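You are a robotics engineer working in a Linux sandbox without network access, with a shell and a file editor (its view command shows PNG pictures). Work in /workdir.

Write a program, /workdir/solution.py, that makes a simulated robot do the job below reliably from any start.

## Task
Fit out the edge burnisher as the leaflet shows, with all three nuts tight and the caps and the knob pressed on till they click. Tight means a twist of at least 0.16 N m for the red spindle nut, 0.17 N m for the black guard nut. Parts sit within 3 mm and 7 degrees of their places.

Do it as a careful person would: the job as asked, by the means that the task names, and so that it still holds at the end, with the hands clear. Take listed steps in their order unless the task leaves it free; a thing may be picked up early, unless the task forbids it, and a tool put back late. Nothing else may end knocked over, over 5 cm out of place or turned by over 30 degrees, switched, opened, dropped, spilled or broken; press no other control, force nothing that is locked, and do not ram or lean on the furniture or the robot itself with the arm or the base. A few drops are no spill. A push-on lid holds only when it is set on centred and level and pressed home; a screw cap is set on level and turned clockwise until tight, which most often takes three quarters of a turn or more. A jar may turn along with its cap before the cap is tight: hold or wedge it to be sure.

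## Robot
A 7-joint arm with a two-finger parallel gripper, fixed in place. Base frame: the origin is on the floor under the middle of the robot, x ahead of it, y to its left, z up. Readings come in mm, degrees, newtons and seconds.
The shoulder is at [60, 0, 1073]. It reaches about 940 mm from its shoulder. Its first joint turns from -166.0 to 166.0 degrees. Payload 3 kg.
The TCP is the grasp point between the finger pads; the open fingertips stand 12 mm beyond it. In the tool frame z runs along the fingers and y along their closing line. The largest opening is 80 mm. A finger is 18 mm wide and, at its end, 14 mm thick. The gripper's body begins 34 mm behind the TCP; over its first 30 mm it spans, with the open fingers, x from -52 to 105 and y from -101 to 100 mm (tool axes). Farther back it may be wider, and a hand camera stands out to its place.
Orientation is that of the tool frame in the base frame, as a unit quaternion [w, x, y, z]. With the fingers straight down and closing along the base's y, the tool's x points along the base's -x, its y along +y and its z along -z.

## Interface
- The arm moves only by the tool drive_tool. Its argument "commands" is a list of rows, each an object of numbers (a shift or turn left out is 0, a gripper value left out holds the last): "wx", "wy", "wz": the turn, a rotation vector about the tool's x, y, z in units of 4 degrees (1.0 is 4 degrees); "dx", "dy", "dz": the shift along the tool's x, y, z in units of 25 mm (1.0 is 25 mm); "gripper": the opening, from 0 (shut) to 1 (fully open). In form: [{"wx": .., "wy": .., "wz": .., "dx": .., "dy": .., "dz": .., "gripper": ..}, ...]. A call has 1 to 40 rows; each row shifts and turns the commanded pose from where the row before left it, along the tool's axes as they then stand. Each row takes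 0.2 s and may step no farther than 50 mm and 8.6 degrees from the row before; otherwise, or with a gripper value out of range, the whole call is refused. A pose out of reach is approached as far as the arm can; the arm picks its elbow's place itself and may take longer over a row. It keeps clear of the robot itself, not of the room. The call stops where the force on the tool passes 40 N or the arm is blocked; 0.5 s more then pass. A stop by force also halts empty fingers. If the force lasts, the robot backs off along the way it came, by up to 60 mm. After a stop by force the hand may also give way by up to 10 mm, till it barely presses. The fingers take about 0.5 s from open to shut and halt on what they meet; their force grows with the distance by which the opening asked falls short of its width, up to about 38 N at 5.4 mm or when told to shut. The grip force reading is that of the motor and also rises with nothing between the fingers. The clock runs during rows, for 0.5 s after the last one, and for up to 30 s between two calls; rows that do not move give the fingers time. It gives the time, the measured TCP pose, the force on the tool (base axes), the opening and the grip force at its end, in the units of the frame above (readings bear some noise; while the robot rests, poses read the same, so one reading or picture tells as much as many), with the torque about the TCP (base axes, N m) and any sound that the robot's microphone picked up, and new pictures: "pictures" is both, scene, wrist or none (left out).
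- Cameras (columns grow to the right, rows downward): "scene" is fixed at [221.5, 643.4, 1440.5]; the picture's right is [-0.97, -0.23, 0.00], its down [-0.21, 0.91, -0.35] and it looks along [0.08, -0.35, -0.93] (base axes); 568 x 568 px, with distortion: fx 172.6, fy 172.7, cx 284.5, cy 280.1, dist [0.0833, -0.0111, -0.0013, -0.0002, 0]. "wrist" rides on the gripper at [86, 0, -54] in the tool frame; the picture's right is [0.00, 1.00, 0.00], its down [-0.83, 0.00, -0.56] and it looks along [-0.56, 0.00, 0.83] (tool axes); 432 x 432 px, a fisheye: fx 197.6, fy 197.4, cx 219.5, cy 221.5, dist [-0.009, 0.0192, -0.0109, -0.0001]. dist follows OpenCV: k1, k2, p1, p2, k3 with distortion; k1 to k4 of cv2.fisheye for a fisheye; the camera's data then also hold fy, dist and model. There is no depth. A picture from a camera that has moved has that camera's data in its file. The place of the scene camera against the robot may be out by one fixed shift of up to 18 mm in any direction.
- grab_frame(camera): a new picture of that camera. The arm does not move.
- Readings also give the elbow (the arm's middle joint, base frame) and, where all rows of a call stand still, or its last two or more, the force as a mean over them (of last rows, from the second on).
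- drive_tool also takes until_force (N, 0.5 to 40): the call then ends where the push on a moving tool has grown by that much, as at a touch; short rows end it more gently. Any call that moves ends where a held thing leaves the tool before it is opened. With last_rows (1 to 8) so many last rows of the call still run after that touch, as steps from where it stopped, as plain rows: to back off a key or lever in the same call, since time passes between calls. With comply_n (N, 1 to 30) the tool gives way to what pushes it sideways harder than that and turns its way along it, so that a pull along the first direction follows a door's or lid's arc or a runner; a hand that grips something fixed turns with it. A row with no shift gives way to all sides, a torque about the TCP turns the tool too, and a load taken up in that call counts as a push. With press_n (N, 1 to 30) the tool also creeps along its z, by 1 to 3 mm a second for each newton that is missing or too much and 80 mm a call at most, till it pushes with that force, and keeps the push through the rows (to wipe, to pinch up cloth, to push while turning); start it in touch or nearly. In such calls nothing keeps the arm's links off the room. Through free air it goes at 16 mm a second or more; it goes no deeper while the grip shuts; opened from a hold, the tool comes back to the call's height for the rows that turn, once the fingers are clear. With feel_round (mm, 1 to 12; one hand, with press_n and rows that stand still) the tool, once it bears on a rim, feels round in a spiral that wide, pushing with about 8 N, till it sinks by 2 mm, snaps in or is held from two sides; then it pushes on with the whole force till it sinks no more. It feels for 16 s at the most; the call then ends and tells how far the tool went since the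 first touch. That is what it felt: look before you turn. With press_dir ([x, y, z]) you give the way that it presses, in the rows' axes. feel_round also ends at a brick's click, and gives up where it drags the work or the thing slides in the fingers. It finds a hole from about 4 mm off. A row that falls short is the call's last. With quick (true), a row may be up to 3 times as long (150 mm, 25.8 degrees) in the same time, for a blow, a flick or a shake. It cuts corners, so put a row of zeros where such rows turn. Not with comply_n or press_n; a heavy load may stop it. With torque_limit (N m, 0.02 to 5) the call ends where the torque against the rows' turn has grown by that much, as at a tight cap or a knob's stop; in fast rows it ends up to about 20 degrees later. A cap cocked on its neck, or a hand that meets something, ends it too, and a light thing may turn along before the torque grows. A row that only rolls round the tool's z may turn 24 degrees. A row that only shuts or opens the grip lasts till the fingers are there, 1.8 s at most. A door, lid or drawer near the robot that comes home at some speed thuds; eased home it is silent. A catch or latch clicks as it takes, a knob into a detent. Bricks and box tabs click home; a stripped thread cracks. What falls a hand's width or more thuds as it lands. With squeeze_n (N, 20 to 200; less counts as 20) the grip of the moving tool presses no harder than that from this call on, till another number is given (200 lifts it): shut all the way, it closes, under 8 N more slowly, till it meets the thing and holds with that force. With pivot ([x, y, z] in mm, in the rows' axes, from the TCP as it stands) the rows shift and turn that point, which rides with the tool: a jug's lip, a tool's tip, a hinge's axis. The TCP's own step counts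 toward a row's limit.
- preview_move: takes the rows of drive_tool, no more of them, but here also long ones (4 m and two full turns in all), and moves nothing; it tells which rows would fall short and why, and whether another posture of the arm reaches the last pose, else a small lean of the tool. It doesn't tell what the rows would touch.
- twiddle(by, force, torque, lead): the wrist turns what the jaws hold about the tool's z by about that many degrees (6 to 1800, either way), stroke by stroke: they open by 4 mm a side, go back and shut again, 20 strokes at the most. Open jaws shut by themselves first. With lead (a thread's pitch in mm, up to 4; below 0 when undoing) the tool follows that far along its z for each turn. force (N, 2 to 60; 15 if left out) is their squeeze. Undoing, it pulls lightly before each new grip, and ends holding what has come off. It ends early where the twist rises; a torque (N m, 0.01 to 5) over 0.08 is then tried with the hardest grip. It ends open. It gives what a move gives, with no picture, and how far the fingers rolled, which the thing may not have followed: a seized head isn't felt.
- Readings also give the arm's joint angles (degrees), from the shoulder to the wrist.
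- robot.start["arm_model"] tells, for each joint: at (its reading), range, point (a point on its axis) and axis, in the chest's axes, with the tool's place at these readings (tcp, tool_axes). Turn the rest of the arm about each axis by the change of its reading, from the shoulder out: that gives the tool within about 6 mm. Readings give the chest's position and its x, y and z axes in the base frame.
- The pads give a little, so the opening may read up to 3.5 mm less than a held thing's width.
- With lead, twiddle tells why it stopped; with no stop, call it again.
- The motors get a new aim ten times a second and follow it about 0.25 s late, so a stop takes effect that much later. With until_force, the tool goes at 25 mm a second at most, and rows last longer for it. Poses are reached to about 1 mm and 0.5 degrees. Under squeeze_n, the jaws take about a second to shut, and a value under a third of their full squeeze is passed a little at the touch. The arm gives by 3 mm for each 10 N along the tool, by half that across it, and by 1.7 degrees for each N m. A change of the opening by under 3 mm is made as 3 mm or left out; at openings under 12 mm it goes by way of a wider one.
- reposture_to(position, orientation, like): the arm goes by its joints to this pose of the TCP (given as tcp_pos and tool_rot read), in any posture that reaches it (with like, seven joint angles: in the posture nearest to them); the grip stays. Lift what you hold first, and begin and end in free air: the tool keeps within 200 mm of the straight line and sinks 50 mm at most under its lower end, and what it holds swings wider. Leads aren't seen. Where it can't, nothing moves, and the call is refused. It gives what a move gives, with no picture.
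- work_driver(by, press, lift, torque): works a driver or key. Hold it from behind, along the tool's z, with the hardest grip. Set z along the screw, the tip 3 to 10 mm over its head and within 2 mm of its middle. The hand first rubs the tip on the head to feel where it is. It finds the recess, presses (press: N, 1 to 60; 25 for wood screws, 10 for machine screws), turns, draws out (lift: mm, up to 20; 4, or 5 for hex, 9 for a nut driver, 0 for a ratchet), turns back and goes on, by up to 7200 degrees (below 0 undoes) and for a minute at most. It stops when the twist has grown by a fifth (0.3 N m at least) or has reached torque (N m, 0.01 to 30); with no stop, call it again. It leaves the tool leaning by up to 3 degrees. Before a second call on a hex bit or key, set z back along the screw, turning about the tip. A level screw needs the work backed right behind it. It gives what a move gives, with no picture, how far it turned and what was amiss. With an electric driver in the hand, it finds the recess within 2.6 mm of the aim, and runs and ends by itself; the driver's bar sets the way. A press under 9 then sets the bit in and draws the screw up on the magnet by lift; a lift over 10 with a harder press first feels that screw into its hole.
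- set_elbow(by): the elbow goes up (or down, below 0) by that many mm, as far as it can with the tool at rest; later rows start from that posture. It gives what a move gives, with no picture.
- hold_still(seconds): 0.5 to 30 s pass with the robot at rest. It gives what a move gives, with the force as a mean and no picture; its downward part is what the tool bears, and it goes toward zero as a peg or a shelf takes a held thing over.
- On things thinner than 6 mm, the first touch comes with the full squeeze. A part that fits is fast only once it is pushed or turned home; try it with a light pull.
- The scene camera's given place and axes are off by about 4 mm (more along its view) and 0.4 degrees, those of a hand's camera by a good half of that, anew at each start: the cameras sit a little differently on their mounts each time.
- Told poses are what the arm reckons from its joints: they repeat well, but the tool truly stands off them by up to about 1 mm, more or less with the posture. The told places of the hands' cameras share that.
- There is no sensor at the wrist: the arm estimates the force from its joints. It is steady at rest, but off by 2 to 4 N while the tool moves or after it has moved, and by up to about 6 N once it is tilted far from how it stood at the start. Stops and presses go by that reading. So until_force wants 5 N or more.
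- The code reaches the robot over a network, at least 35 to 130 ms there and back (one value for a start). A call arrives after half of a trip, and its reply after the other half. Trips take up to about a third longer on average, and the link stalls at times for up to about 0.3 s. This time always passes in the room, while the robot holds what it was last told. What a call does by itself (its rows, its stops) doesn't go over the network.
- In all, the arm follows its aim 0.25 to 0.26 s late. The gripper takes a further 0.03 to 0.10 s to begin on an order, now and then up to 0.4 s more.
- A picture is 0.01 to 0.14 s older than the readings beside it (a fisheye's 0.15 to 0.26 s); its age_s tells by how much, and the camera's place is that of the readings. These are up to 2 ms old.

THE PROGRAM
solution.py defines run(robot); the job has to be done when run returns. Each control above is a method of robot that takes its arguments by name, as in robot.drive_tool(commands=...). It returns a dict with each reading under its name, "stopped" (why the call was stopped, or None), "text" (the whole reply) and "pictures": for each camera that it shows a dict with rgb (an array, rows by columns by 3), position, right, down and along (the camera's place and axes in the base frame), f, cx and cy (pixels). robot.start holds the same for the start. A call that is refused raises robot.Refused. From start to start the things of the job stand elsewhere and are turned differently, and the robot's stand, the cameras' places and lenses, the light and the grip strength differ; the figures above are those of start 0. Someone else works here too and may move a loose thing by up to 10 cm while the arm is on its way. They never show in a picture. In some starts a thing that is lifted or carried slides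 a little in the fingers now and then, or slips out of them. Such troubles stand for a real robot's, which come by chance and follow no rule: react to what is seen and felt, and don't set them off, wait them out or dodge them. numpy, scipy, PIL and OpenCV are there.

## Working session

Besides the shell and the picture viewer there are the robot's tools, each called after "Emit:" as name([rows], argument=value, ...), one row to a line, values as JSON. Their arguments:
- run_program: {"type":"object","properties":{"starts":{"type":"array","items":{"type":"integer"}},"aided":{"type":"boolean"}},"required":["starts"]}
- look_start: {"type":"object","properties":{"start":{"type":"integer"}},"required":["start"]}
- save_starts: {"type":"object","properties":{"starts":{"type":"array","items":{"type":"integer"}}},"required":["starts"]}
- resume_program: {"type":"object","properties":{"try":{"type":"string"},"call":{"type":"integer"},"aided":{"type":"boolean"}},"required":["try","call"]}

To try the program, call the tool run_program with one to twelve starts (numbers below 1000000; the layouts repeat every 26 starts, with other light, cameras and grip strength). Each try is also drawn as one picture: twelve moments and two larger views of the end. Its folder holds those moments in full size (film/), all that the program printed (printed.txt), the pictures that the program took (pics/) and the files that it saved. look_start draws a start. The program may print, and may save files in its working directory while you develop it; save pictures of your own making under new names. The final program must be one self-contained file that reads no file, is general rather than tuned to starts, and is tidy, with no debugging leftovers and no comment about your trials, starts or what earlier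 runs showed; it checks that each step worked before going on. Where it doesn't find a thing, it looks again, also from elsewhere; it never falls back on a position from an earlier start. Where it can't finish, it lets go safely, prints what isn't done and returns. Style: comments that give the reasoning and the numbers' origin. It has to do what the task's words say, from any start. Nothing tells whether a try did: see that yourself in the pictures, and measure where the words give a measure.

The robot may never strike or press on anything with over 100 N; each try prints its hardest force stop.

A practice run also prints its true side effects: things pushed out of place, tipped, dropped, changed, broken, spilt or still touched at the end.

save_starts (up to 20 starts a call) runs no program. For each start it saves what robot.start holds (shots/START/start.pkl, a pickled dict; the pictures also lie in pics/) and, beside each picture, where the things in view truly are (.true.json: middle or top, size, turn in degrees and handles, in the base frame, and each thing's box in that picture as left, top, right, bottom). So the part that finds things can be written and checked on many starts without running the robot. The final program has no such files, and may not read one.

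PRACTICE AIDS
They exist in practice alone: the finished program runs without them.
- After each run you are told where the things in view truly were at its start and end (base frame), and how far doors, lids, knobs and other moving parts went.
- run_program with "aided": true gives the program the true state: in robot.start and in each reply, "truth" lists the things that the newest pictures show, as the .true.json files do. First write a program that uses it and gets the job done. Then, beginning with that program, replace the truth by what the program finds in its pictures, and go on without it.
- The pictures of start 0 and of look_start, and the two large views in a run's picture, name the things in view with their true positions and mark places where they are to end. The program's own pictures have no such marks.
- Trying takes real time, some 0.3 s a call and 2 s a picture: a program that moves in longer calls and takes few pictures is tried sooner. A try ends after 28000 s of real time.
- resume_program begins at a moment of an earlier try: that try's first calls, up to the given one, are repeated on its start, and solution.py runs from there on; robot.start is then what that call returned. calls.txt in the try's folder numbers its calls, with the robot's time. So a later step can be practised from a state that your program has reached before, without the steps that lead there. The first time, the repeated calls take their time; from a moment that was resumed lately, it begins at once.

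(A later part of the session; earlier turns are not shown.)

```bash
cd /workdir && cat src/g_job.py
```

```text
# ---------------------------------------------------------------- the job

# The leaflet's steps. Heights are those of the part's foot above the burnisher's top: where it first
# meets its seat, how low the hand takes it, and where it ends.
Step = namedtuple("Step", "kind spot entry low home")
STEPS = ([Step(PAN, (0, -44.5), -51, -51, -52)]
         + [Step(kind, SPINDLE, 108, max(home, 67), home)
            for kind, home in ((COLLAR, 0), (FELT, 10), (SPACER, 26), (DARK, 36), (PALE, 58), (FLANGE, 80))]
         + [Step(RED_NUT, SPINDLE, 108, 97, 89), Step(GUARD, (0, STUDS[0][1]), 18, 0, 0)]
         + [Step(NUT, stud, 18, 10, 3.3) for stud in STUDS]
         + [Step(AXLE, hole, 0, -19, -19) for hole in AXLE_HOLES]
         + [Step(SPOOL, hole, 47, 8, 8) for hole in AXLE_HOLES]
         + [Step(CAP, hole, 47, 40, 40) for hole in AXLE_HOLES]
         + [Step(KNOB, SHAFT, 11, 0.5, 0.5), Step(SOCKET, RECESS, 0, -20, -20), Step(WAX, RECESS, 16, -16, -16)])
PAN_START, PAN_STOP = (0, -127), (0, -63)                                   # just short of the slot, and nearly in
LANE = Kind("lane", [box(-50, 50, -190, -71, -60, 0)])                      # what the pan sweeps on its way in
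LEANS = (0, 12, -12, 25, -25, 35, 45, 55)
Plan = namedtuple("Plan", "score grip lean pick place")


class Job:
    def __init__(self, robot):
        self.arm = Arm(robot)
        self.bench = Bench(self.arm)
        self.mount = np.zeros(6)
        self.burnisher = None
        self.wanted = list(KIT)             # kinds that are not on the burnisher yet
        self.held = self.plan = None        # the part in the hand, in the hand's frame, and how it is held
        self.placed = False                 # whether the present step's part has been left on its seat

    def look(self):
        return self.arm.picture().remount(self.mount)

    # ---- getting about

    def travel(self, p, axes, opening=None):
        """Up, across at the lowest height that clears everything by a good margin, and down."""
        arm, load = self.arm, None
        if self.held:
            x, y, a, b, r, low, high = self.held.kind.solids.T
            corners = (x - a - r).min(), (x + a + r).max(), (y - b - r).min(), (y + b + r).max(), 0, high.max()
            load = self.held.world(skin(*corners, 12)) @ hand_axes(0, self.plan.lean)
        a, d = arm.polar(arm.p, arm.axes), arm.polar(p, axes)
        # Far out and close in, the wrist has little room to turn, so turns are made at a middling distance.
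        b, c = (np.r_[s[0], np.clip(s[1], 400, 700), s[2:]] for s in (a, d))
        for z in np.arange(max(a[2], d[2]), max(a[2] + 1, 1120), 15):
            legs = [arm.arc([np.r_[s[:2], z, s[3:]] for s in stops]) for stops in ((a, b, c), (c, d))]
            ps, turns = map(np.array, zip((at_height(arm.p, z), arm.axes), *legs[0], *legs[1]))
            if self.bench.clearance(ps, turns, max(arm.width, opening or 0), self.bench.things, load).min() > 32:
                break
        else:
            raise Trouble("there is no free way")
        arm.follow([(at_height(arm.p, z), arm.axes)] * 2 + legs[0])
        arm.straighten()
        arm.follow([legs[0][-1]] + legs[1] + legs[1][-1:] + [(p, axes)], opening=opening, rest=True)

    # ---- finding things

    def find_burnisher(self):
        """Looks from where the arm is, then all along the bench, until it sees the burnisher from above.
        Its outline, seen with the hand turned in five ways, also shows how the camera sits on its mount."""
        arm, start = self.arm, bearing(self.arm.p - self.arm.shoulder)
        for turn in (None, 0, 45, -45, 90, -90):
            if turn is not None:
                self.travel(*arm.from_polar(np.clip(start + turn, -150, 150), 520, 1080, 0, 0))
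            guess = find_burnisher(self.look())
            if not guess:
                continue
            out = bearing(guess.p - arm.shoulder)
            self.travel(at_height(guess.p - 30 * heading(out), 1050), hand_axes(out))
            views = [self.look()]
            guess = find_burnisher(views[0])
            if guess and guess.refit(views, 9) > 0.3:
                break
        else:
            raise Trouble("the burnisher is not in sight")
        for yaw in (-100, -30, 40, 110, 180):
            self.travel(at_height(guess.p, 945), hand_axes(out + yaw))
            views.append(self.look())
        self.burnisher = guess
        self.bench.fixed = [guess]
        self.calibrate(views, (8, 6, 4, 2.5))
        return views

    def calibrate(self, views, reaches):
        result, _ = fit(views, BURNISHER.outline, self.burnisher.pose, [10, 10, 0, 3, 0, 0], reaches, self.mount)
        self.burnisher.pose, self.mount = result[:6], result[6:]
        for view in views:
            view.remount(self.mount)

    def survey(self, views=(), shift=0):
        """Looks over the whole bench, from two rows of places, and finds all loose things anew."""
        arm, first, views = self.arm, self.bench.spots is None, list(views)
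        for y, xs in ((-130, (0, 220, 440)), (130, (440, 220, 0, -220, -440)), (-130, (-440, -220))):
            for x in xs:
                out = at_height(self.burnisher.world([x + shift, y, 0]) - arm.shoulder, 0)
                p = at_height(arm.shoulder + unit(out) * np.clip(flat(out), 380, 740), 980)
                self.travel(p, hand_axes(self.burnisher.yaw + 90), 80.0)
                views.append(self.look())
        if first:
            self.calibrate(views, (4, 2.5, 1.5, 1.5))
        survey = Survey(views, self.burnisher)
        if first:
            self.bench.spots = survey.spots()
            self.bench.fixed += filter(None, [survey.leaflet()])
        self.bench.identify(survey, self.wanted)

    def find(self, kind):
        for shift in (None, 80, -80):
            if shift:
                self.survey(shift=shift)
            parts = [thing for thing in self.bench.loose if thing.kind is kind]
            if parts:
                return min(parts, key=lambda part: flat(part.p - self.arm.shoulder))
        raise Trouble(f"no {kind.name} is in sight")

    # ---- planning

    def seat(self, step, z, spot=None):
        return Thing(step.kind, self.burnisher.world([*(spot or step.spot), z]), self.burnisher.yaw)

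    def best_plan(self, part, way, grips, things):
        """The best way to hold a part both where it is and along `way`. The lean has to be the same at
        both ends, and so has the direction unless the part is round."""
        best, things = Plan(-1, *[None] * 4), [t for t in things if t is not part]
        for lean in LEANS:
            for grip in grips:
                if best.score >= 18.5 - 0.1 * abs(lean):
                    return best
                picks = self.bench.poses([part], grip, lean, things)
                places = self.bench.poses(way, grip, lean, things) if way else picks
                if part.kind.round:
                    picks, places = ([max(poses, key=lambda q: q.score - 0.005 * abs(self.arm.polar(q.p, q.axes)[3] - 45))]
                                     for poses in (picks, places))
                for pick, place in zip(picks, places):
                    score = min(pick.score, place.score)
                    if score > 0 and max(score - 0.1 * abs(lean), 0.1) > best.score:
                        best = Plan(max(score - 0.1 * abs(lean), 0.1), grip, lean, pick, place)
        return best

    def free_spots(self, part):
        """Poses on open bench for a part, the roomiest and nearest first."""
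        spots, kind = self.bench.spots, part.kind
        things = [t for t in self.bench.things if t is not part] + [Thing(LANE, self.burnisher.p, self.burnisher.yaw)]
        room = np.min([gaps(t.local(spots), t.kind.solids)[0].min(1) for t in things], 0) - kind.radius
        reach = np.hypot(*(spots - self.arm.shoulder)[:, :2].T)
        merit = np.minimum(room, 60) - 0.02 * np.linalg.norm(spots - part.p, axis=1) - 0.3 * np.maximum(abs(reach - 540) - 130, 0)
        merit[room < 15] = -np.inf
        for _ in range(8):
            best = spots[np.argmax(merit)]
            if merit.max() > -np.inf:
                yield from (Thing(kind, best, part.yaw + turn) for turn in ((0,) if kind.round else (0, 45, -45, 90, -90, 135, -135, 180)))
            merit[np.linalg.norm(spots - best, axis=1) < 70] = -np.inf

    def make_plan(self, part, way, grips, busy=()):
        """A plan, after moving any loose parts that stand in the way; None if that does not help."""
        bench, busy = self.bench, [part, *busy]
        for _ in range(4):
            plan = self.best_plan(part, way, grips, bench.things)
            if plan.score > 0:
                return plan
            movable = [t for t in bench.loose if t.kind.grips and t not in busy]
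            plan = self.best_plan(part, way, grips, [t for t in bench.things if t not in movable])
            if plan.score < 0:
                break
            self.move_aside(min(movable, key=lambda t: min(
                bench.clearance(q.p[None], q.axes[None], opening_for(plan.grip), [t])[0] for q in plan[3:])), busy=busy)
        return None

    def move_aside(self, part, onward=None, busy=()):
        """Sets a part down on open bench; with `onward`, somewhere that it can be fitted from."""
        if self.make_plan(part, [], part.kind.grips, busy):
            for spot in self.free_spots(part):
                others = [t for t in self.bench.things if t is not part]
                if onward and self.best_plan(spot, onward, part.kind.grips[:1], others).score < 0:
                    continue
                plan = self.best_plan(part, [spot], part.kind.grips, others)
                if plan.score > 0:
                    self.pick(part, plan)
                    return self.set_down(spot)
        raise Trouble(f"the hand cannot get at the {part.kind.name}")

    # ---- handling

    def hand_frame(self):
        """A frame that rides with the hand and is level while the hand keeps its lean."""
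        p, axes = self.arm.measured()
        return p, axes @ hand_axes(0, self.plan.lean).T

    def foot(self):
        """Where the held part's foot is."""
        origin, frame = self.hand_frame()
        return origin + frame @ self.held.p

    def hand_for(self, goal):
        """The tool's pose that puts the held part at `goal`, and the part's foot in the tool's frame."""
        level, yaw = hand_axes(0, self.plan.lean), yaw_and_lean(self.plan.place.axes)[0]
        frame = rotz(yaw + self.held.yaw if goal.kind.round else goal.yaw) @ turned(self.held.pose).T
        return goal.p - frame @ self.held.p, frame @ level, self.held.p @ level

    def grips(self, grip):
        """The pads give, so the opening reads a little under the width."""
        return -3.5 < self.arm.width - grip.width < 2.5

    def pick(self, part, plan):
        arm, kind, grip, axes = self.arm, part.kind, plan.grip, plan.pick.axes
        # First look along the fingers' direction, from above any loose thing, if the arm can get there.
        over = at_height(plan.pick.p, max(TABLE + 115, plan.pick.p[2] + 45))
        sight = part.p - axes[:, 2] * (over[2] + 54 - part.p[2]) / -axes[2, 2] - axes @ [86, 0, -54]
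        tries = [q + rise * UP for rise in (0, 30, 60, 100) for q in (at_height(sight, over[2]), over)]
        self.travel(next((q for q in tries if arm.posture(q, axes)[3] > 2 and self.bench.clearance(
            q[None], axes[None], opening_for(grip), self.bench.things)[0] > 20), tries[-1]), axes, opening_for(grip))
        views, before = [self.look()], part.pose.copy()
        share = part.refit(views, 6)
        log('look', kind.name, 'share', share, 'colour', part.off_colour(views), 'moved', part.pose - before, views=views, thing=part)
        if share < 0.12 or part.off_colour(views) > 3:
            self.bench.refuted.append(part)
            raise Trouble(f"the {kind.name} is not where it was")
        p = part.world([grip.x, grip.y, grip.tips + fingertip(plan.lean)])
        axes = rotz(part.yaw - before[3]) @ axes
        # It may be moved at the last moment, so look again just before the fingers go down, and then once
        # more between them, which gives its height against the hand as well.
        self.travel(at_height(p, over[2] - 15), axes)
        arm.go(at_height(p, min(arm.p[2], part.p[2] + kind.height + fingertip(plan.lean) + 45)), step=10, rest=True)
        views.append(self.look())
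        share = copy.copy(part).refit(views[1:], 0)
        log('near', share, part.off_colour(views[1:]), views=views[1:], thing=part)
        if share < 0.06:
            raise Trouble(f"the {kind.name} has been moved")
        if arm.touch(p - arm.p, step=5):
            raise Trouble(f"the hand met something over the {kind.name}")
        views.append(self.look())
        share = part.refit(views, 0, (1, 1, 0.7, 1, 0, 0))
        arm.jaws(0, squeeze_n=kind.squeeze)
        log('grip', share, 'z', part.p[2], 'w', arm.width, 'lean', plan.lean, 'score', plan.pick.score, plan.place.score, views=views[2:], thing=part)
        if not self.grips(grip):
            self.bench.refuted.append(part)
            raise Trouble(f"the fingers did not close on the {kind.name}")
        self.bench.loose.remove(part)
        self.plan = plan
        origin, frame = self.hand_frame()
        self.held = Thing(kind, (part.p - origin) @ frame, part.yaw - bearing(frame[:, 0]))
        # The closing fingers centre the part and square it up.
        self.held.pose[3] = self.held.yaw if kind.round else 90 * round(self.held.yaw / 90)
        self.held.pose[5] = Rotation.align_vectors([frame[2]], [UP])[0].as_rotvec(degrees=True)[1]
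        self.held.pose[1] -= self.held.world([grip.x, grip.y, grip.tips])[1]
        arm.go(arm.p + 25 * UP, step=10)

    def check_held(self, view):
        """Finds the part in the hand anew. If it has slid, it has done so downward."""
        held, view = self.held, view.seen_from(*self.hand_frame())
        if not self.grips(self.plan.grip):
            raise Trouble(f"the {held.kind.name} has slipped")
        before = held.pose.copy()
        slide = held.stray(view, np.arange(-12, -1, 0.5)[:, None] * UP) if held.kind is not PAN else np.zeros(3)
        held.pose[:3] += slide
        share = held.refit([view], 0, (0.3, 0.5, 0.3, 0.5, 0.3, 0.3))
        log('check', share, 'SLID' * int(slide.any()), 'moved', held.pose - before, 'w', self.arm.width, views=[view], thing=held)
        if -slide[2] > (held.kind.height - self.plan.grip.tips) / 2:
            raise Trouble(f"the {held.kind.name} has slid too far in the fingers")

    def let_go(self):
        self.arm.jaws(opening_for(self.plan.grip))
        self.held = None

    def set_down(self, spot):
        arm = self.arm
        p, axes, _ = self.hand_for(spot)
        self.travel(p + 25 * UP, axes)
        hit = arm.touch(-28 * UP, 5, 1.5)
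        log('set', hit, self.foot())
        if not self.grips(self.plan.grip):
            raise Trouble(f"the {spot.kind.name} has slipped")
        spot.pose[:2] = self.foot()[:2]
        self.let_go()
        arm.go(arm.p + 40 * UP, step=15)
        self.bench.loose.append(spot)
        return spot

    def put_back(self):
        """Sets down what the hand holds, in the grip that it has."""
        held, plan = Thing(self.held.kind, self.foot(), bearing(self.hand_frame()[1][:, 0]) + self.held.yaw), self.plan
        grip = plan.grip if held.kind.round else plan.grip._replace(yaws=[-self.held.yaw])
        for spot in self.free_spots(held):
            place = max(self.bench.poses([spot], grip, plan.lean, self.bench.things), key=lambda pose: pose.score)
            if place.score > 0:
                self.plan = plan._replace(place=place)
                return self.set_down(spot)
        raise Trouble(f"there is no room to set the {held.kind.name} down")

    # ---- fitting

    def burnisher_in(self, view):
        """The burnisher as it appears from here: the arm's own small errors then drop out."""
        here = copy.copy(self.burnisher)
        here.refit([view], 0, (1, 1, 0.7, 0.15, 0, 0))
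        return here

    def line_up(self, step, z, spot=None):
        """Takes the held part to a height over its seat, by a picture that shows both it and the burnisher."""
        self.travel(*self.hand_for(self.seat(step, z + 10, spot))[:2])
        view = self.look()
        self.check_held(view)
        here = self.burnisher_in(view)
        log('deck', self.burnisher.local(here.p), here.yaw - self.burnisher.yaw)
        self.arm.settle(*self.hand_for(Thing(step.kind, here.world([*(spot or step.spot), z]), here.yaw)))
        return here

    def insert(self, step):
        """Lowers the held part onto its seat, and feels for the seat if it lands on the rim."""
        arm = self.arm
        for _ in range(2):
            here = self.line_up(step, step.entry + 3)
            log('aim', here.local(self.foot()) - [*step.spot, 0])
            for feel in (False, True):
                if feel:
                    arm.press(10, feel_round=4)
                    log('felt', here.local(self.foot()) - [*step.spot, 0])
                hit = arm.touch(min(step.low - 0.5 - here.local(self.foot())[2], -0.5) * UP)
                log('down', hit, here.local(self.foot()) - [*step.spot, 0], 'F', arm.reply['contact_force'])
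                if not self.grips(self.plan.grip):
                    raise Trouble(f"the {step.kind.name} has slipped")
                if here.local(self.foot())[2] < max(step.entry - 4, step.low + 5):
                    return
            arm.go(arm.p + 10 * UP)
        raise Trouble(f"the {step.kind.name} does not go on")

    def slide_pan(self, step):
        """Slides the pan nearly in and then pushes it home by the end of its handle: that way
        even a leaning hand stays off the housing."""
        arm = self.arm
        here = self.line_up(step, step.entry, PAN_START)
        way = heading(here.yaw + 90)
        hit = arm.touch((PAN_STOP[1] - here.local(self.foot())[1]) * way, step=3)
        log('slid', hit, here.local(self.foot()), 'F', arm.reply['contact_force'])
        if hit or not self.grips(self.plan.grip):
            arm.go(arm.p + (PAN_START[1] - here.local(self.foot())[1]) * way, step=10)
            raise Trouble("the pan does not go in")
        self.let_go()
        arm.go(arm.p - 22 * way, step=10)
        arm.jaws(0)
        start = arm.p
        hit = arm.touch(31 * way, step=2)
        log('pushed', hit, (arm.p - start) @ way)
        arm.go(arm.p - 8 * way)

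    def snaps(self, forces):
        for force in forces:
            self.arm.press(force)
            log('press', force, self.arm.p[2], self.arm.sounds, 'F', self.arm.reply['contact_force'])
            if any("snap" in sound or "click" in sound for sound in self.arm.sounds):
                return True
        return False

    def press_home(self, step):
        """With shut fingertips on its top, for a part that would rather slide between the pads."""
        arm, kind = self.arm, step.kind
        plan = self.best_plan(self.seat(step, step.home), [], [kind.grips[0]._replace(tips=kind.height + 2, width=0)], self.bench.things)
        self.travel(plan.pick.p + 10 * UP, plan.pick.axes, 0.0)
        axes = plan.pick.axes
        arm.settle(plan.pick.p + 3 * UP - at_height(axes @ [9 * np.sign(plan.lean), 0, 12], 0), axes, np.zeros(3))
        arm.touch(-8 * UP, step=1)
        snapped = self.snaps((20, 30)) or arm.touch(-6 * UP, 38, 0.5) and self.snaps((30,))
        arm.go(arm.p + 30 * UP, step=10, rest=True)
        return snapped

    def tighten_red(self, step):
        arm, grip = self.arm, RED_NUT.grips[0]
        pose = max(self.bench.poses([self.seat(step, step.low)], grip, 0, self.bench.fixed),
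                   key=lambda q: -abs(arm.polar(q.p, q.axes)[3] - 45))
        self.travel(pose.p + 25 * UP, pose.axes, opening_for(grip))
        arm.settle(pose.p + 2 * UP, pose.axes, np.zeros(3))
        for _ in range(6):
            reply = arm.note(arm.robot.twiddle(by=720, force=20, torque=0.25, lead=2))
            arm.adopt()
            log('twiddle', arm.p[2], reply['stopped'], reply['fingers rolled'])
            if reply["stopped"]:
                break
        arm.go(arm.p + 30 * UP, step=15, rest=True)
        if "rose to the torque" not in (reply["stopped"] or ""):
            raise Trouble("the spindle nut does not come tight")

    def tighten_black(self, step):
        """The guard and the wheels leave the hand no room to spin, so it leans away from them and turns
        the nut in strokes about the stud. The twist is what the wrist is rid of when the fingers open."""
        arm, grip = self.arm, NUT.grips[0]._replace(yaws=range(0, 360, 5))
        strokes = []
        for lean in (-25, -20, -15, 20, 25, 30, 35):
            poses = self.bench.poses([self.seat(step, step.home)], grip, lean, self.bench.things)
            for i in range(len(poses)):
                run = next(n for n in range(25) if n == 24 or poses[(i - n) % len(poses)].score < 7)
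                strokes.append((run, [poses[(i - n) % len(poses)] for n in range(run)]))
        count, poses = max(strokes, key=lambda stroke: stroke[0])
        log('stroke', count * 5 - 5, yaw_and_lean(poses[0].axes))
        if count < 7:
            raise Trouble("there is no room to turn the guard nut")
        self.travel(poses[0].p + 25 * UP, poses[0].axes, opening_for(grip))
        p = poses[0].p + self.burnisher_in(self.look()).world([*step.spot, 0]) - self.seat(step, 0).p
        if arm.touch(p + 0.5 * UP - arm.p):
            raise Trouble("the hand met something over the guard nut")
        turn, twists, tight = 5 * (count - 1), [], False
        while not tight and len(twists) * turn < 11 * 360:
            arm.follow([(p + 0.5 * UP, poses[0].axes)], rest=True)
            arm.jaws(0, squeeze_n=36)
            if not self.grips(grip):
                raise Trouble("the fingers did not close on the guard nut")
            arm.follow([(p, rotz(-turn) @ poses[0].axes)])
            wound = arm.reply["wrist_torque"][2]
            arm.jaws(opening_for(grip) - 3)
            twists.append(wound - arm.reply["wrist_torque"][2])
            tight = len(twists) > 3 and min(twists[-4:]) > 0.1 and np.mean(twists[-4:]) > 0.21
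        log('twists', len(twists) * turn / 360, np.std(twists[:-5] or [0]), twists[-8:])
        arm.go(arm.p + 25 * UP, step=15, rest=True)
        if not tight:
            raise Trouble("the guard nut does not come tight")

    def way(self, step):
        """The lowest poses that the hand takes a part to."""
        return [self.seat(step, step.low, spot) for spot in ((PAN_START, PAN_STOP) if step.kind is PAN else (None,))]

    def make_room(self, steps):
        """Moves the parts that would be out of the hand's reach once the steps before theirs are done."""
        bench, built = self.bench, []
        for step in steps:
            for part in [t for t in bench.loose if t.kind is step.kind]:
                now, then = (self.best_plan(part, [], part.kind.grips, bench.fixed + more).score for more in ([], built))
                if then < min(7, now - 1):
                    self.move_aside(part, self.way(step))
            built.append(self.seat(step, step.home))

    def place(self, step):
        arm, bench, kind, way = self.arm, self.bench, step.kind, self.way(step)
        if kind is PAN:
            lane = Thing(LANE, self.burnisher.p, self.burnisher.yaw)
            for thing in list(bench.loose):
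                if thing.kind is not PAN and lane.overlaps(thing):
                    self.move_aside(thing)
        part = self.find(kind)
        plan = self.make_plan(part, way, kind.grips[:1])
        if not plan:
            part = self.move_aside(part, way)
            plan = self.make_plan(part, way, kind.grips[:1])
        if not plan:
            raise Trouble(f"there is no room to fit the {kind.name}")
        self.pick(part, plan)
        arm.sounds.clear()
        if kind is PAN:
            self.slide_pan(step)
        else:
            self.insert(step)
            if kind in (CAP, KNOB):
                self.snaps((20, 30))
                arm.press(2, 1.0)
            self.let_go()
        self.placed = True
        self.wanted.remove(kind)
        arm.go(arm.p + 30 * UP, step=15, rest=True)

    def finish(self, step):
        kind = step.kind
        if kind is RED_NUT:
            self.tighten_red(step)
        elif kind is NUT:
            self.tighten_black(step)
        elif kind in (CAP, KNOB) and not any("snap" in sound for sound in self.arm.sounds) and not self.press_home(step):
            raise Trouble(f"the {kind.name} does not click")
        view, part = self.look(), self.seat(step, step.home)
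        rise = part.stray(view, np.arange(5, max(step.entry - step.home, 5) + 2, 0.5)[:, None] * UP)
        log('height', rise[2], copy.copy(part).refit([view], 0, (0.5, 0.5, 1, 0.2, 0, 0)), part.off_colour([view]), views=[view], thing=part)

    def recover(self):
        arm = self.arm
        if self.held and arm.width > 2:
            arm.go(arm.p + 15 * UP, step=15)
            self.put_back()
            return
        self.held = None
        arm.jaws(min(80, max(arm.opening, arm.width + 10)))
        arm.go(arm.p + 30 * UP, step=15)
        if not self.placed:
            self.survey()
            log('resurvey', [k.name for k in Counter(self.wanted) - Counter(t.kind for t in self.bench.loose)] or '')

    def run(self):
        self.survey(self.find_burnisher())
        log('found', len(self.bench.loose), 'mount', self.mount)
        for i, step in enumerate(STEPS):
            self.placed = False
            for attempt in range(5):
                try:
                    log('==', step.kind.name)
                    if attempt:
                        self.recover()
                    if not self.placed:
                        if attempt or not i:
                            self.make_room(STEPS[i:])
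                        self.place(step)
                    self.finish(step)
                    break
                except Trouble as trouble:
                    log(f"TROUBLE {step.kind.name}: {trouble}", 'at', self.arm.p, yaw_and_lean(self.arm.axes), self.arm.reply['joint angles'])
            else:
                return print("gave up", step.kind.name)
            self.bench.fixed.append(self.seat(step, step.home))
        self.arm.go(at_height(self.arm.p, 1000))
```

```bash
cd /workdir && cat src/a_geo.py src/b_arm.py src/t_dev.py dev/build.sh
```

```text
import copy
import math
from collections import Counter, namedtuple
from functools import cached_property

import cv2
import numpy as np
from scipy import ndimage
from scipy.spatial.transform import Rotation

UP = np.array([0.0, 0.0, 1.0])
TABLE = 740.0           # height of the bench top
DECK = 800.0            # height of the burnisher's top face


class Trouble(Exception):
    """A step did not go as planned; the caller may look again and retry."""


# ---------------------------------------------------------------- geometry

def rotz(deg):
    c, s = math.cos(math.radians(deg)), math.sin(math.radians(deg))
    return np.array([[c, -s, 0], [s, c, 0], [0, 0, 1]])


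def roty(deg):
    c, s = math.cos(math.radians(deg)), math.sin(math.radians(deg))
    return np.array([[c, 0, s], [0, 1, 0], [-s, 0, c]])


def heading(deg):
    return rotz(deg)[:, 0]


def bearing(v):
    return math.degrees(math.atan2(v[1], v[0]))


def wrap(deg, middle=0.0):
    return (deg - middle + 180) % 360 - 180 + middle


def unit(v):
    return v / (np.linalg.norm(v, axis=-1, keepdims=True) + 1e-9)


def dot(a, b):
    return (a * b).sum(-1)


def flat(v):
    return math.hypot(v[0], v[1])


def at_height(p, z):
    return np.array([p[0], p[1], z], float)


def hand_axes(yaw, lean=0.0):
    """Fingers down and closing level, the camera looking toward `yaw`.
    A positive lean lifts the camera and points the fingers to its side."""
    return rotz(yaw) @ np.diag([-1.0, 1.0, -1.0]) @ roty(lean)


def yaw_and_lean(axes):
    yaw = bearing(axes[:, 1]) - 90
    return yaw, math.degrees(math.atan2(-axes[:, 2] @ heading(yaw), -axes[2, 2]))


def fingertip(lean):
    """How far the lowest corner of a finger hangs under the TCP."""
    return 12 * math.cos(math.radians(lean)) + 9.5 * abs(math.sin(math.radians(lean)))


# ---------------------------------------------------------------- the arm

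class Arm:
    """Drives the tool to poses. Rows are relative to the commanded pose, so that is tracked here."""

    def __init__(self, robot):
        self.robot = robot
        self.reply = robot.start
        self.shoulder = np.array(robot.start["chest position"]) + robot.start["arm_model"]["point"][0]
        self.opening = 80.0
        self.sounds = []
        self.adopt()

    def measured(self):
        w, x, y, z = self.reply["tool_rot"]
        return np.array(self.reply["tcp_pos"], float), Rotation.from_quat([x, y, z, w]).as_matrix()

    def adopt(self):
        self.p, self.axes = self.measured()

    @property
    def width(self):
        return self.reply["gripper_width"]

    def note(self, reply):
        self.reply = reply
        self.sounds += [line for line in reply["text"].split("\n") if line.startswith("heard")]
        return reply

    def posture(self, p, axes):
        """For tool poses reached with the elbow up: wrist centre, forearm direction, joint angles, and
        the room left to the arm's limits (about mm or degrees, negative when out of reach).
        The link lengths and the elbow's offsets (as angles) are those of arm_model."""
        upper, fore = 326.6, 392.8
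        # The wrist centre lies on a circle round the tool's axis; the last joint's angle says where.
        roll = np.radians(np.arange(-224.0, 135, 4))
        x, y, z = (axes[..., None, :, i] for i in range(3))
        link = y * np.sin(roll)[:, None] - x * np.cos(roll)[:, None]
        wrist = p[..., None, :] - 207 * z - 88 * link - self.shoulder
        span = np.linalg.norm(wrist, axis=-1)
        out = unit(wrist)
        dip = np.arccos(np.clip((span ** 2 + fore ** 2 - upper ** 2) / (2 * span * fore), -1, 1)) + 0.212
        forearm = out * np.cos(dip)[..., None] - unit(UP - out * out[..., 2:]) * np.sin(dip)[..., None]
        slope, side, hinge = np.arccos(out[..., 2]), unit(np.cross(UP, out)), np.cross(link, z)
        lift = slope - np.arccos(np.clip((span ** 2 + upper ** 2 - fore ** 2) / (2 * span * upper), -1, 1)) - 0.255
        q = np.degrees(np.stack([np.arctan2(out[..., 1], out[..., 0]), lift, 0 * lift, slope + dip - lift,
                                 np.arctan2(dot(np.cross(side, hinge), forearm), dot(side, hinge)),
                                 np.arctan2(dot(forearm, link), dot(forearm, z)), roll + 0 * lift], -1))
        room = np.min([717 - span, 171 - q[..., 3], q[..., 5] + 23, 170 - q[..., 5], 158 - abs(q[..., 6] + 45)], 0)
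        # The wrist's hinge has to stand square to the forearm; of the two ways, take the unflipped one.
        best = np.argmax(0.1 * dot(hinge, side) - abs(dot(hinge, forearm)), -1)[..., None, None]
        wrist, forearm, q, room = (np.take_along_axis(a, best, -2)[..., 0, :] for a in (wrist, forearm, q, room[..., None]))
        return wrist + self.shoulder, forearm, q, room[..., 0]

    def straighten(self):
        """Rows let the upper arm twist away bit by bit until poses fall out of reach; this undoes it.
        The tool dips on the way, by under a millimetre for each degree, so it rises first."""
        twist = abs(self.reply["joint angles"][2])
        if twist < 20:
            return
        self.go(self.p + 0.7 * twist * UP)
        x, y, z, w = Rotation.from_matrix(self.axes).as_quat()
        try:
            self.note(self.robot.reposture_to(position=self.p.tolist(), orientation=[float(v) for v in (w, x, y, z)],
                                              like=self.posture(self.p, self.axes)[2].tolist()))
        except self.robot.Refused:
            self.note(self.robot.set_elbow(by=200))

    def rows(self, poses, step=45.0, turn=8.0):
        """Rows through the poses in straight legs, each with the pose that it leads to."""
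        p, axes, out = self.p, self.axes, []
        for goal, goal_axes in poses:
            spin = Rotation.from_matrix(axes.T @ goal_axes).as_rotvec(degrees=True)
            n = max(1, math.ceil(np.linalg.norm(goal - p) / step), math.ceil(np.linalg.norm(spin) / turn))
            shift = (goal - p) / n
            for _ in range(n):
                numbers = [*(axes.T @ shift / 25), *(spin / n / 4)]
                p, axes = p + shift, axes @ Rotation.from_rotvec(spin / n, degrees=True).as_matrix()
                out.append((dict(zip(("dx", "dy", "dz", "wx", "wy", "wz"), map(float, numbers))), p, axes))
        return out

    def follow(self, poses, step=45.0, opening=None, rest=False, turn=8.0, **options):
        """Moves through free air; anything that ends the move early is trouble."""
        rows = self.rows(poses + poses[-1:] * rest, step, turn)
        if opening is not None and opening != self.opening:
            rows[0][0]["gripper"] = opening / 80
            self.opening = opening
        for i in range(0, len(rows), 40):
            reply = self.note(self.robot.drive_tool(commands=[r[0] for r in rows[i:i + 40]], **options))
            if reply["stopped"] or "out of reach" in reply["text"]:
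                self.adopt()
                raise Trouble("a move ended early: " + (reply["stopped"] or "out of reach")[:90])
            self.p, self.axes = rows[i:i + 40][-1][1:]
        if rest:    # The tool rests within a millimetre of its aim, so the reading slowly cures any error in the tracking.
            p, axes = self.measured()
            self.p = self.p + 0.3 * (p - self.p)
            self.axes = self.axes @ Rotation.from_rotvec(0.3 * Rotation.from_matrix(self.axes.T @ axes).as_rotvec()).as_matrix()

    def go(self, p, axes=None, **options):
        self.follow([(np.array(p, float), self.axes if axes is None else axes)], **options)

    def settle(self, p, axes, point):
        """Brings a point of the tool to within a quarter of a millimetre of where the pose puts it.
        The joints stick by up to a millimetre, so each correction comes with a small hop."""
        self.go(p, axes, step=15, rest=True)
        for _ in range(6):
            at, now = self.measured()
            miss, twist = p + axes @ point - at - now @ point, Rotation.from_matrix(axes @ now.T).as_rotvec()
            if flat(miss) < 0.25 and np.linalg.norm(twist) < math.radians(0.35):
                break
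            turn = Rotation.from_rotvec(0.7 * twist).as_matrix()
            goal = self.p + 0.8 * at_height(miss, 0) + self.axes @ point - turn @ self.axes @ point
            self.follow([(self.p + 2 * UP, self.axes), (goal, turn @ self.axes)], rest=True)

    def touch(self, shift, force=7.0, step=2.0):
        """Moves slowly by `shift` unless it meets something; tells whether it did."""
        start, way, rows = self.p, unit(shift), self.rows([(self.p + shift, self.axes)], step)
        for i in range(0, len(rows), 40):
            reply = self.note(self.robot.drive_tool(commands=[r[0] for r in rows[i:i + 40]], until_force=force))
            if reply["stopped"]:
                self.p = start + way * ((self.measured()[0] - start) @ way)
                return True
        self.p = start + shift
        return False

    def press(self, force, seconds=2.0, **options):
        """Pushes straight down."""
        self.note(self.robot.drive_tool(commands=[{}] * round(seconds / 0.2), press_n=force,
                                        press_dir=(-self.axes[2]).tolist(), **options))
        self.adopt()

    def jaws(self, opening, **options):
        self.opening = opening
        self.note(self.robot.drive_tool(commands=[{"gripper": opening / 80}, {}, {}], **options))

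    def polar(self, p, axes):
        """Bearing and distance from the shoulder, height, yaw against that bearing (unwrapped
        about the middle of the last joint's range) and lean."""
        yaw, lean = yaw_and_lean(axes)
        turn = bearing(p - self.shoulder)
        return np.array([turn, flat(p - self.shoulder), p[2], wrap(yaw - turn, 45), lean])

    def from_polar(self, turn, radius, z, yaw, lean):
        return at_height(self.shoulder + radius * heading(turn), z), hand_axes(turn + yaw, lean)

    def arc(self, stops):
        """Poses between polar stops: these keep off the robot's own column and the wrist's end stop."""
        poses = []
        for a, b in zip(stops, stops[1:]):
            d = b - a
            length = math.hypot(math.radians(d[0]) * max(a[1], b[1]), d[1], d[2])
            n = max(1, math.ceil(length / 44), math.ceil(math.hypot(d[0] + d[3], d[4]) / 7.9))
            poses += [self.from_polar(*(a + d * (i + 1) / n)) for i in range(n)]
        return poses

    def picture(self):
        return View(self.robot.grab_frame(camera="wrist")["pictures"]["wrist"], self.width)

import pickle, traceback, os
SEEN = []; TRUTH = []; JOB = None; NPIC = 0; CALLS = 0; STEP = ''
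def fmt(a):
    if isinstance(a, (np.ndarray, list, tuple)) and len(a) and not isinstance(a[0], str): return '[' + ' '.join(f'{float(v):.2f}'.rstrip('0').rstrip('.') for v in a) + ']'
    return f'{a:.2f}' if isinstance(a, (float, np.floating)) else str(a)
def log(*a, views=(), thing=None):
    global NPIC
    tag = ''
    for v in views[:1]:
        pickle.dump(dict(rgb=v.rgb, width=v.width, p=v.p, axes=v.axes, f=v.f, centre=v.centre, k=v.k, kind=thing.kind.name, pose=thing.pose.copy(), tag=a[0], truth=TRUTH, tcp=JOB.arm.measured()), open(f'p{NPIC:03d}.pkl', 'wb')); tag = f'p{NPIC:03d}'; NPIC += 1
        key = {'spindle nut': 'spindle nut', 'guard': 'yellow', 'axle cap': ' cap', 'dark wheel': 'dark', 'pale wheel': 'pale', 'burnisher': 'zzz'}.get(thing.kind.name, thing.kind.name)
        at = JOB.arm.measured()[0]; c = sorted((np.linalg.norm(t[1] - at), t[1]) for t in TRUTH if key in t[0] and t[1])
        if c:
            mid = thing.world([0, 0, thing.kind.height / 2])
            if a[0] in ('held', 'check', 'carried'): o, fr = JOB.hand_frame(); mid = o + fr @ mid
            a = a + ('ERR', np.round(mid - c[0][1], 1))
    LOG.write(f"{JOB.arm.reply['time']:.0f} c{CALLS} {tag} " + ' '.join(map(fmt, a)) + '\n'); LOG.flush()
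class Spy:
    def __init__(s, robot): s.r = robot
    def __getattr__(s, n):
        f = getattr(s.r, n)
        if n in ('start', 'Refused'): return f
        def call(**k):
            global CALLS
            CALLS += 1; r = f(**k)
            if r.get('truth'): TRUTH[:] = [(t['name'], t.get('centre'), t.get('yaw'), t.get('size')) for t in r['truth']]
            for t in r.get('truth') or []:
                c = t.get('centre')
                if c and not any(n_ == t['name'] and np.linalg.norm(np.subtract(c, c_)) < 3.5 for n_, c_ in SEEN):
                    first = sum(n_ == t['name'] for n_, c_ in SEEN) < (2 if any(w in t['name'] for w in ('guide', 'cap', 'guard nut')) else 1)
                    SEEN.append((t['name'], c))
                    if not first and np.linalg.norm(np.subtract(c, JOB.arm.measured()[0])) > 110: log('NEW', t['name'], c, t.get('size'), 'tcp', JOB.arm.measured()[0].round())
            if r.get('stopped') and 'as much as was asked' not in r['stopped']: log('STOPPED', n, r['stopped'][:200])
            for l in r['text'].split('\n'):
                if l.startswith('heard'): log(l)
            if n == 'twiddle' or 'feel_round' in k: log('TEXT', ' | '.join(l for l in r['text'].split('\n') if not l.startswith(('tool_rot', 'joint', 'elbow', 'chest', 'time')))[:600])
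            return r
        return call
def run(robot):
    global JOB, LOG
    LOG = open('log.txt', 'w'); JOB = Job(Spy(robot))
    try: JOB.run()
    except Exception: print(traceback.format_exc()[-300:]); log(traceback.format_exc())
cd /workdir; cat src/[a-s]_*.py src/t_dev.py > solution.py; python3 -c "import solution"
```

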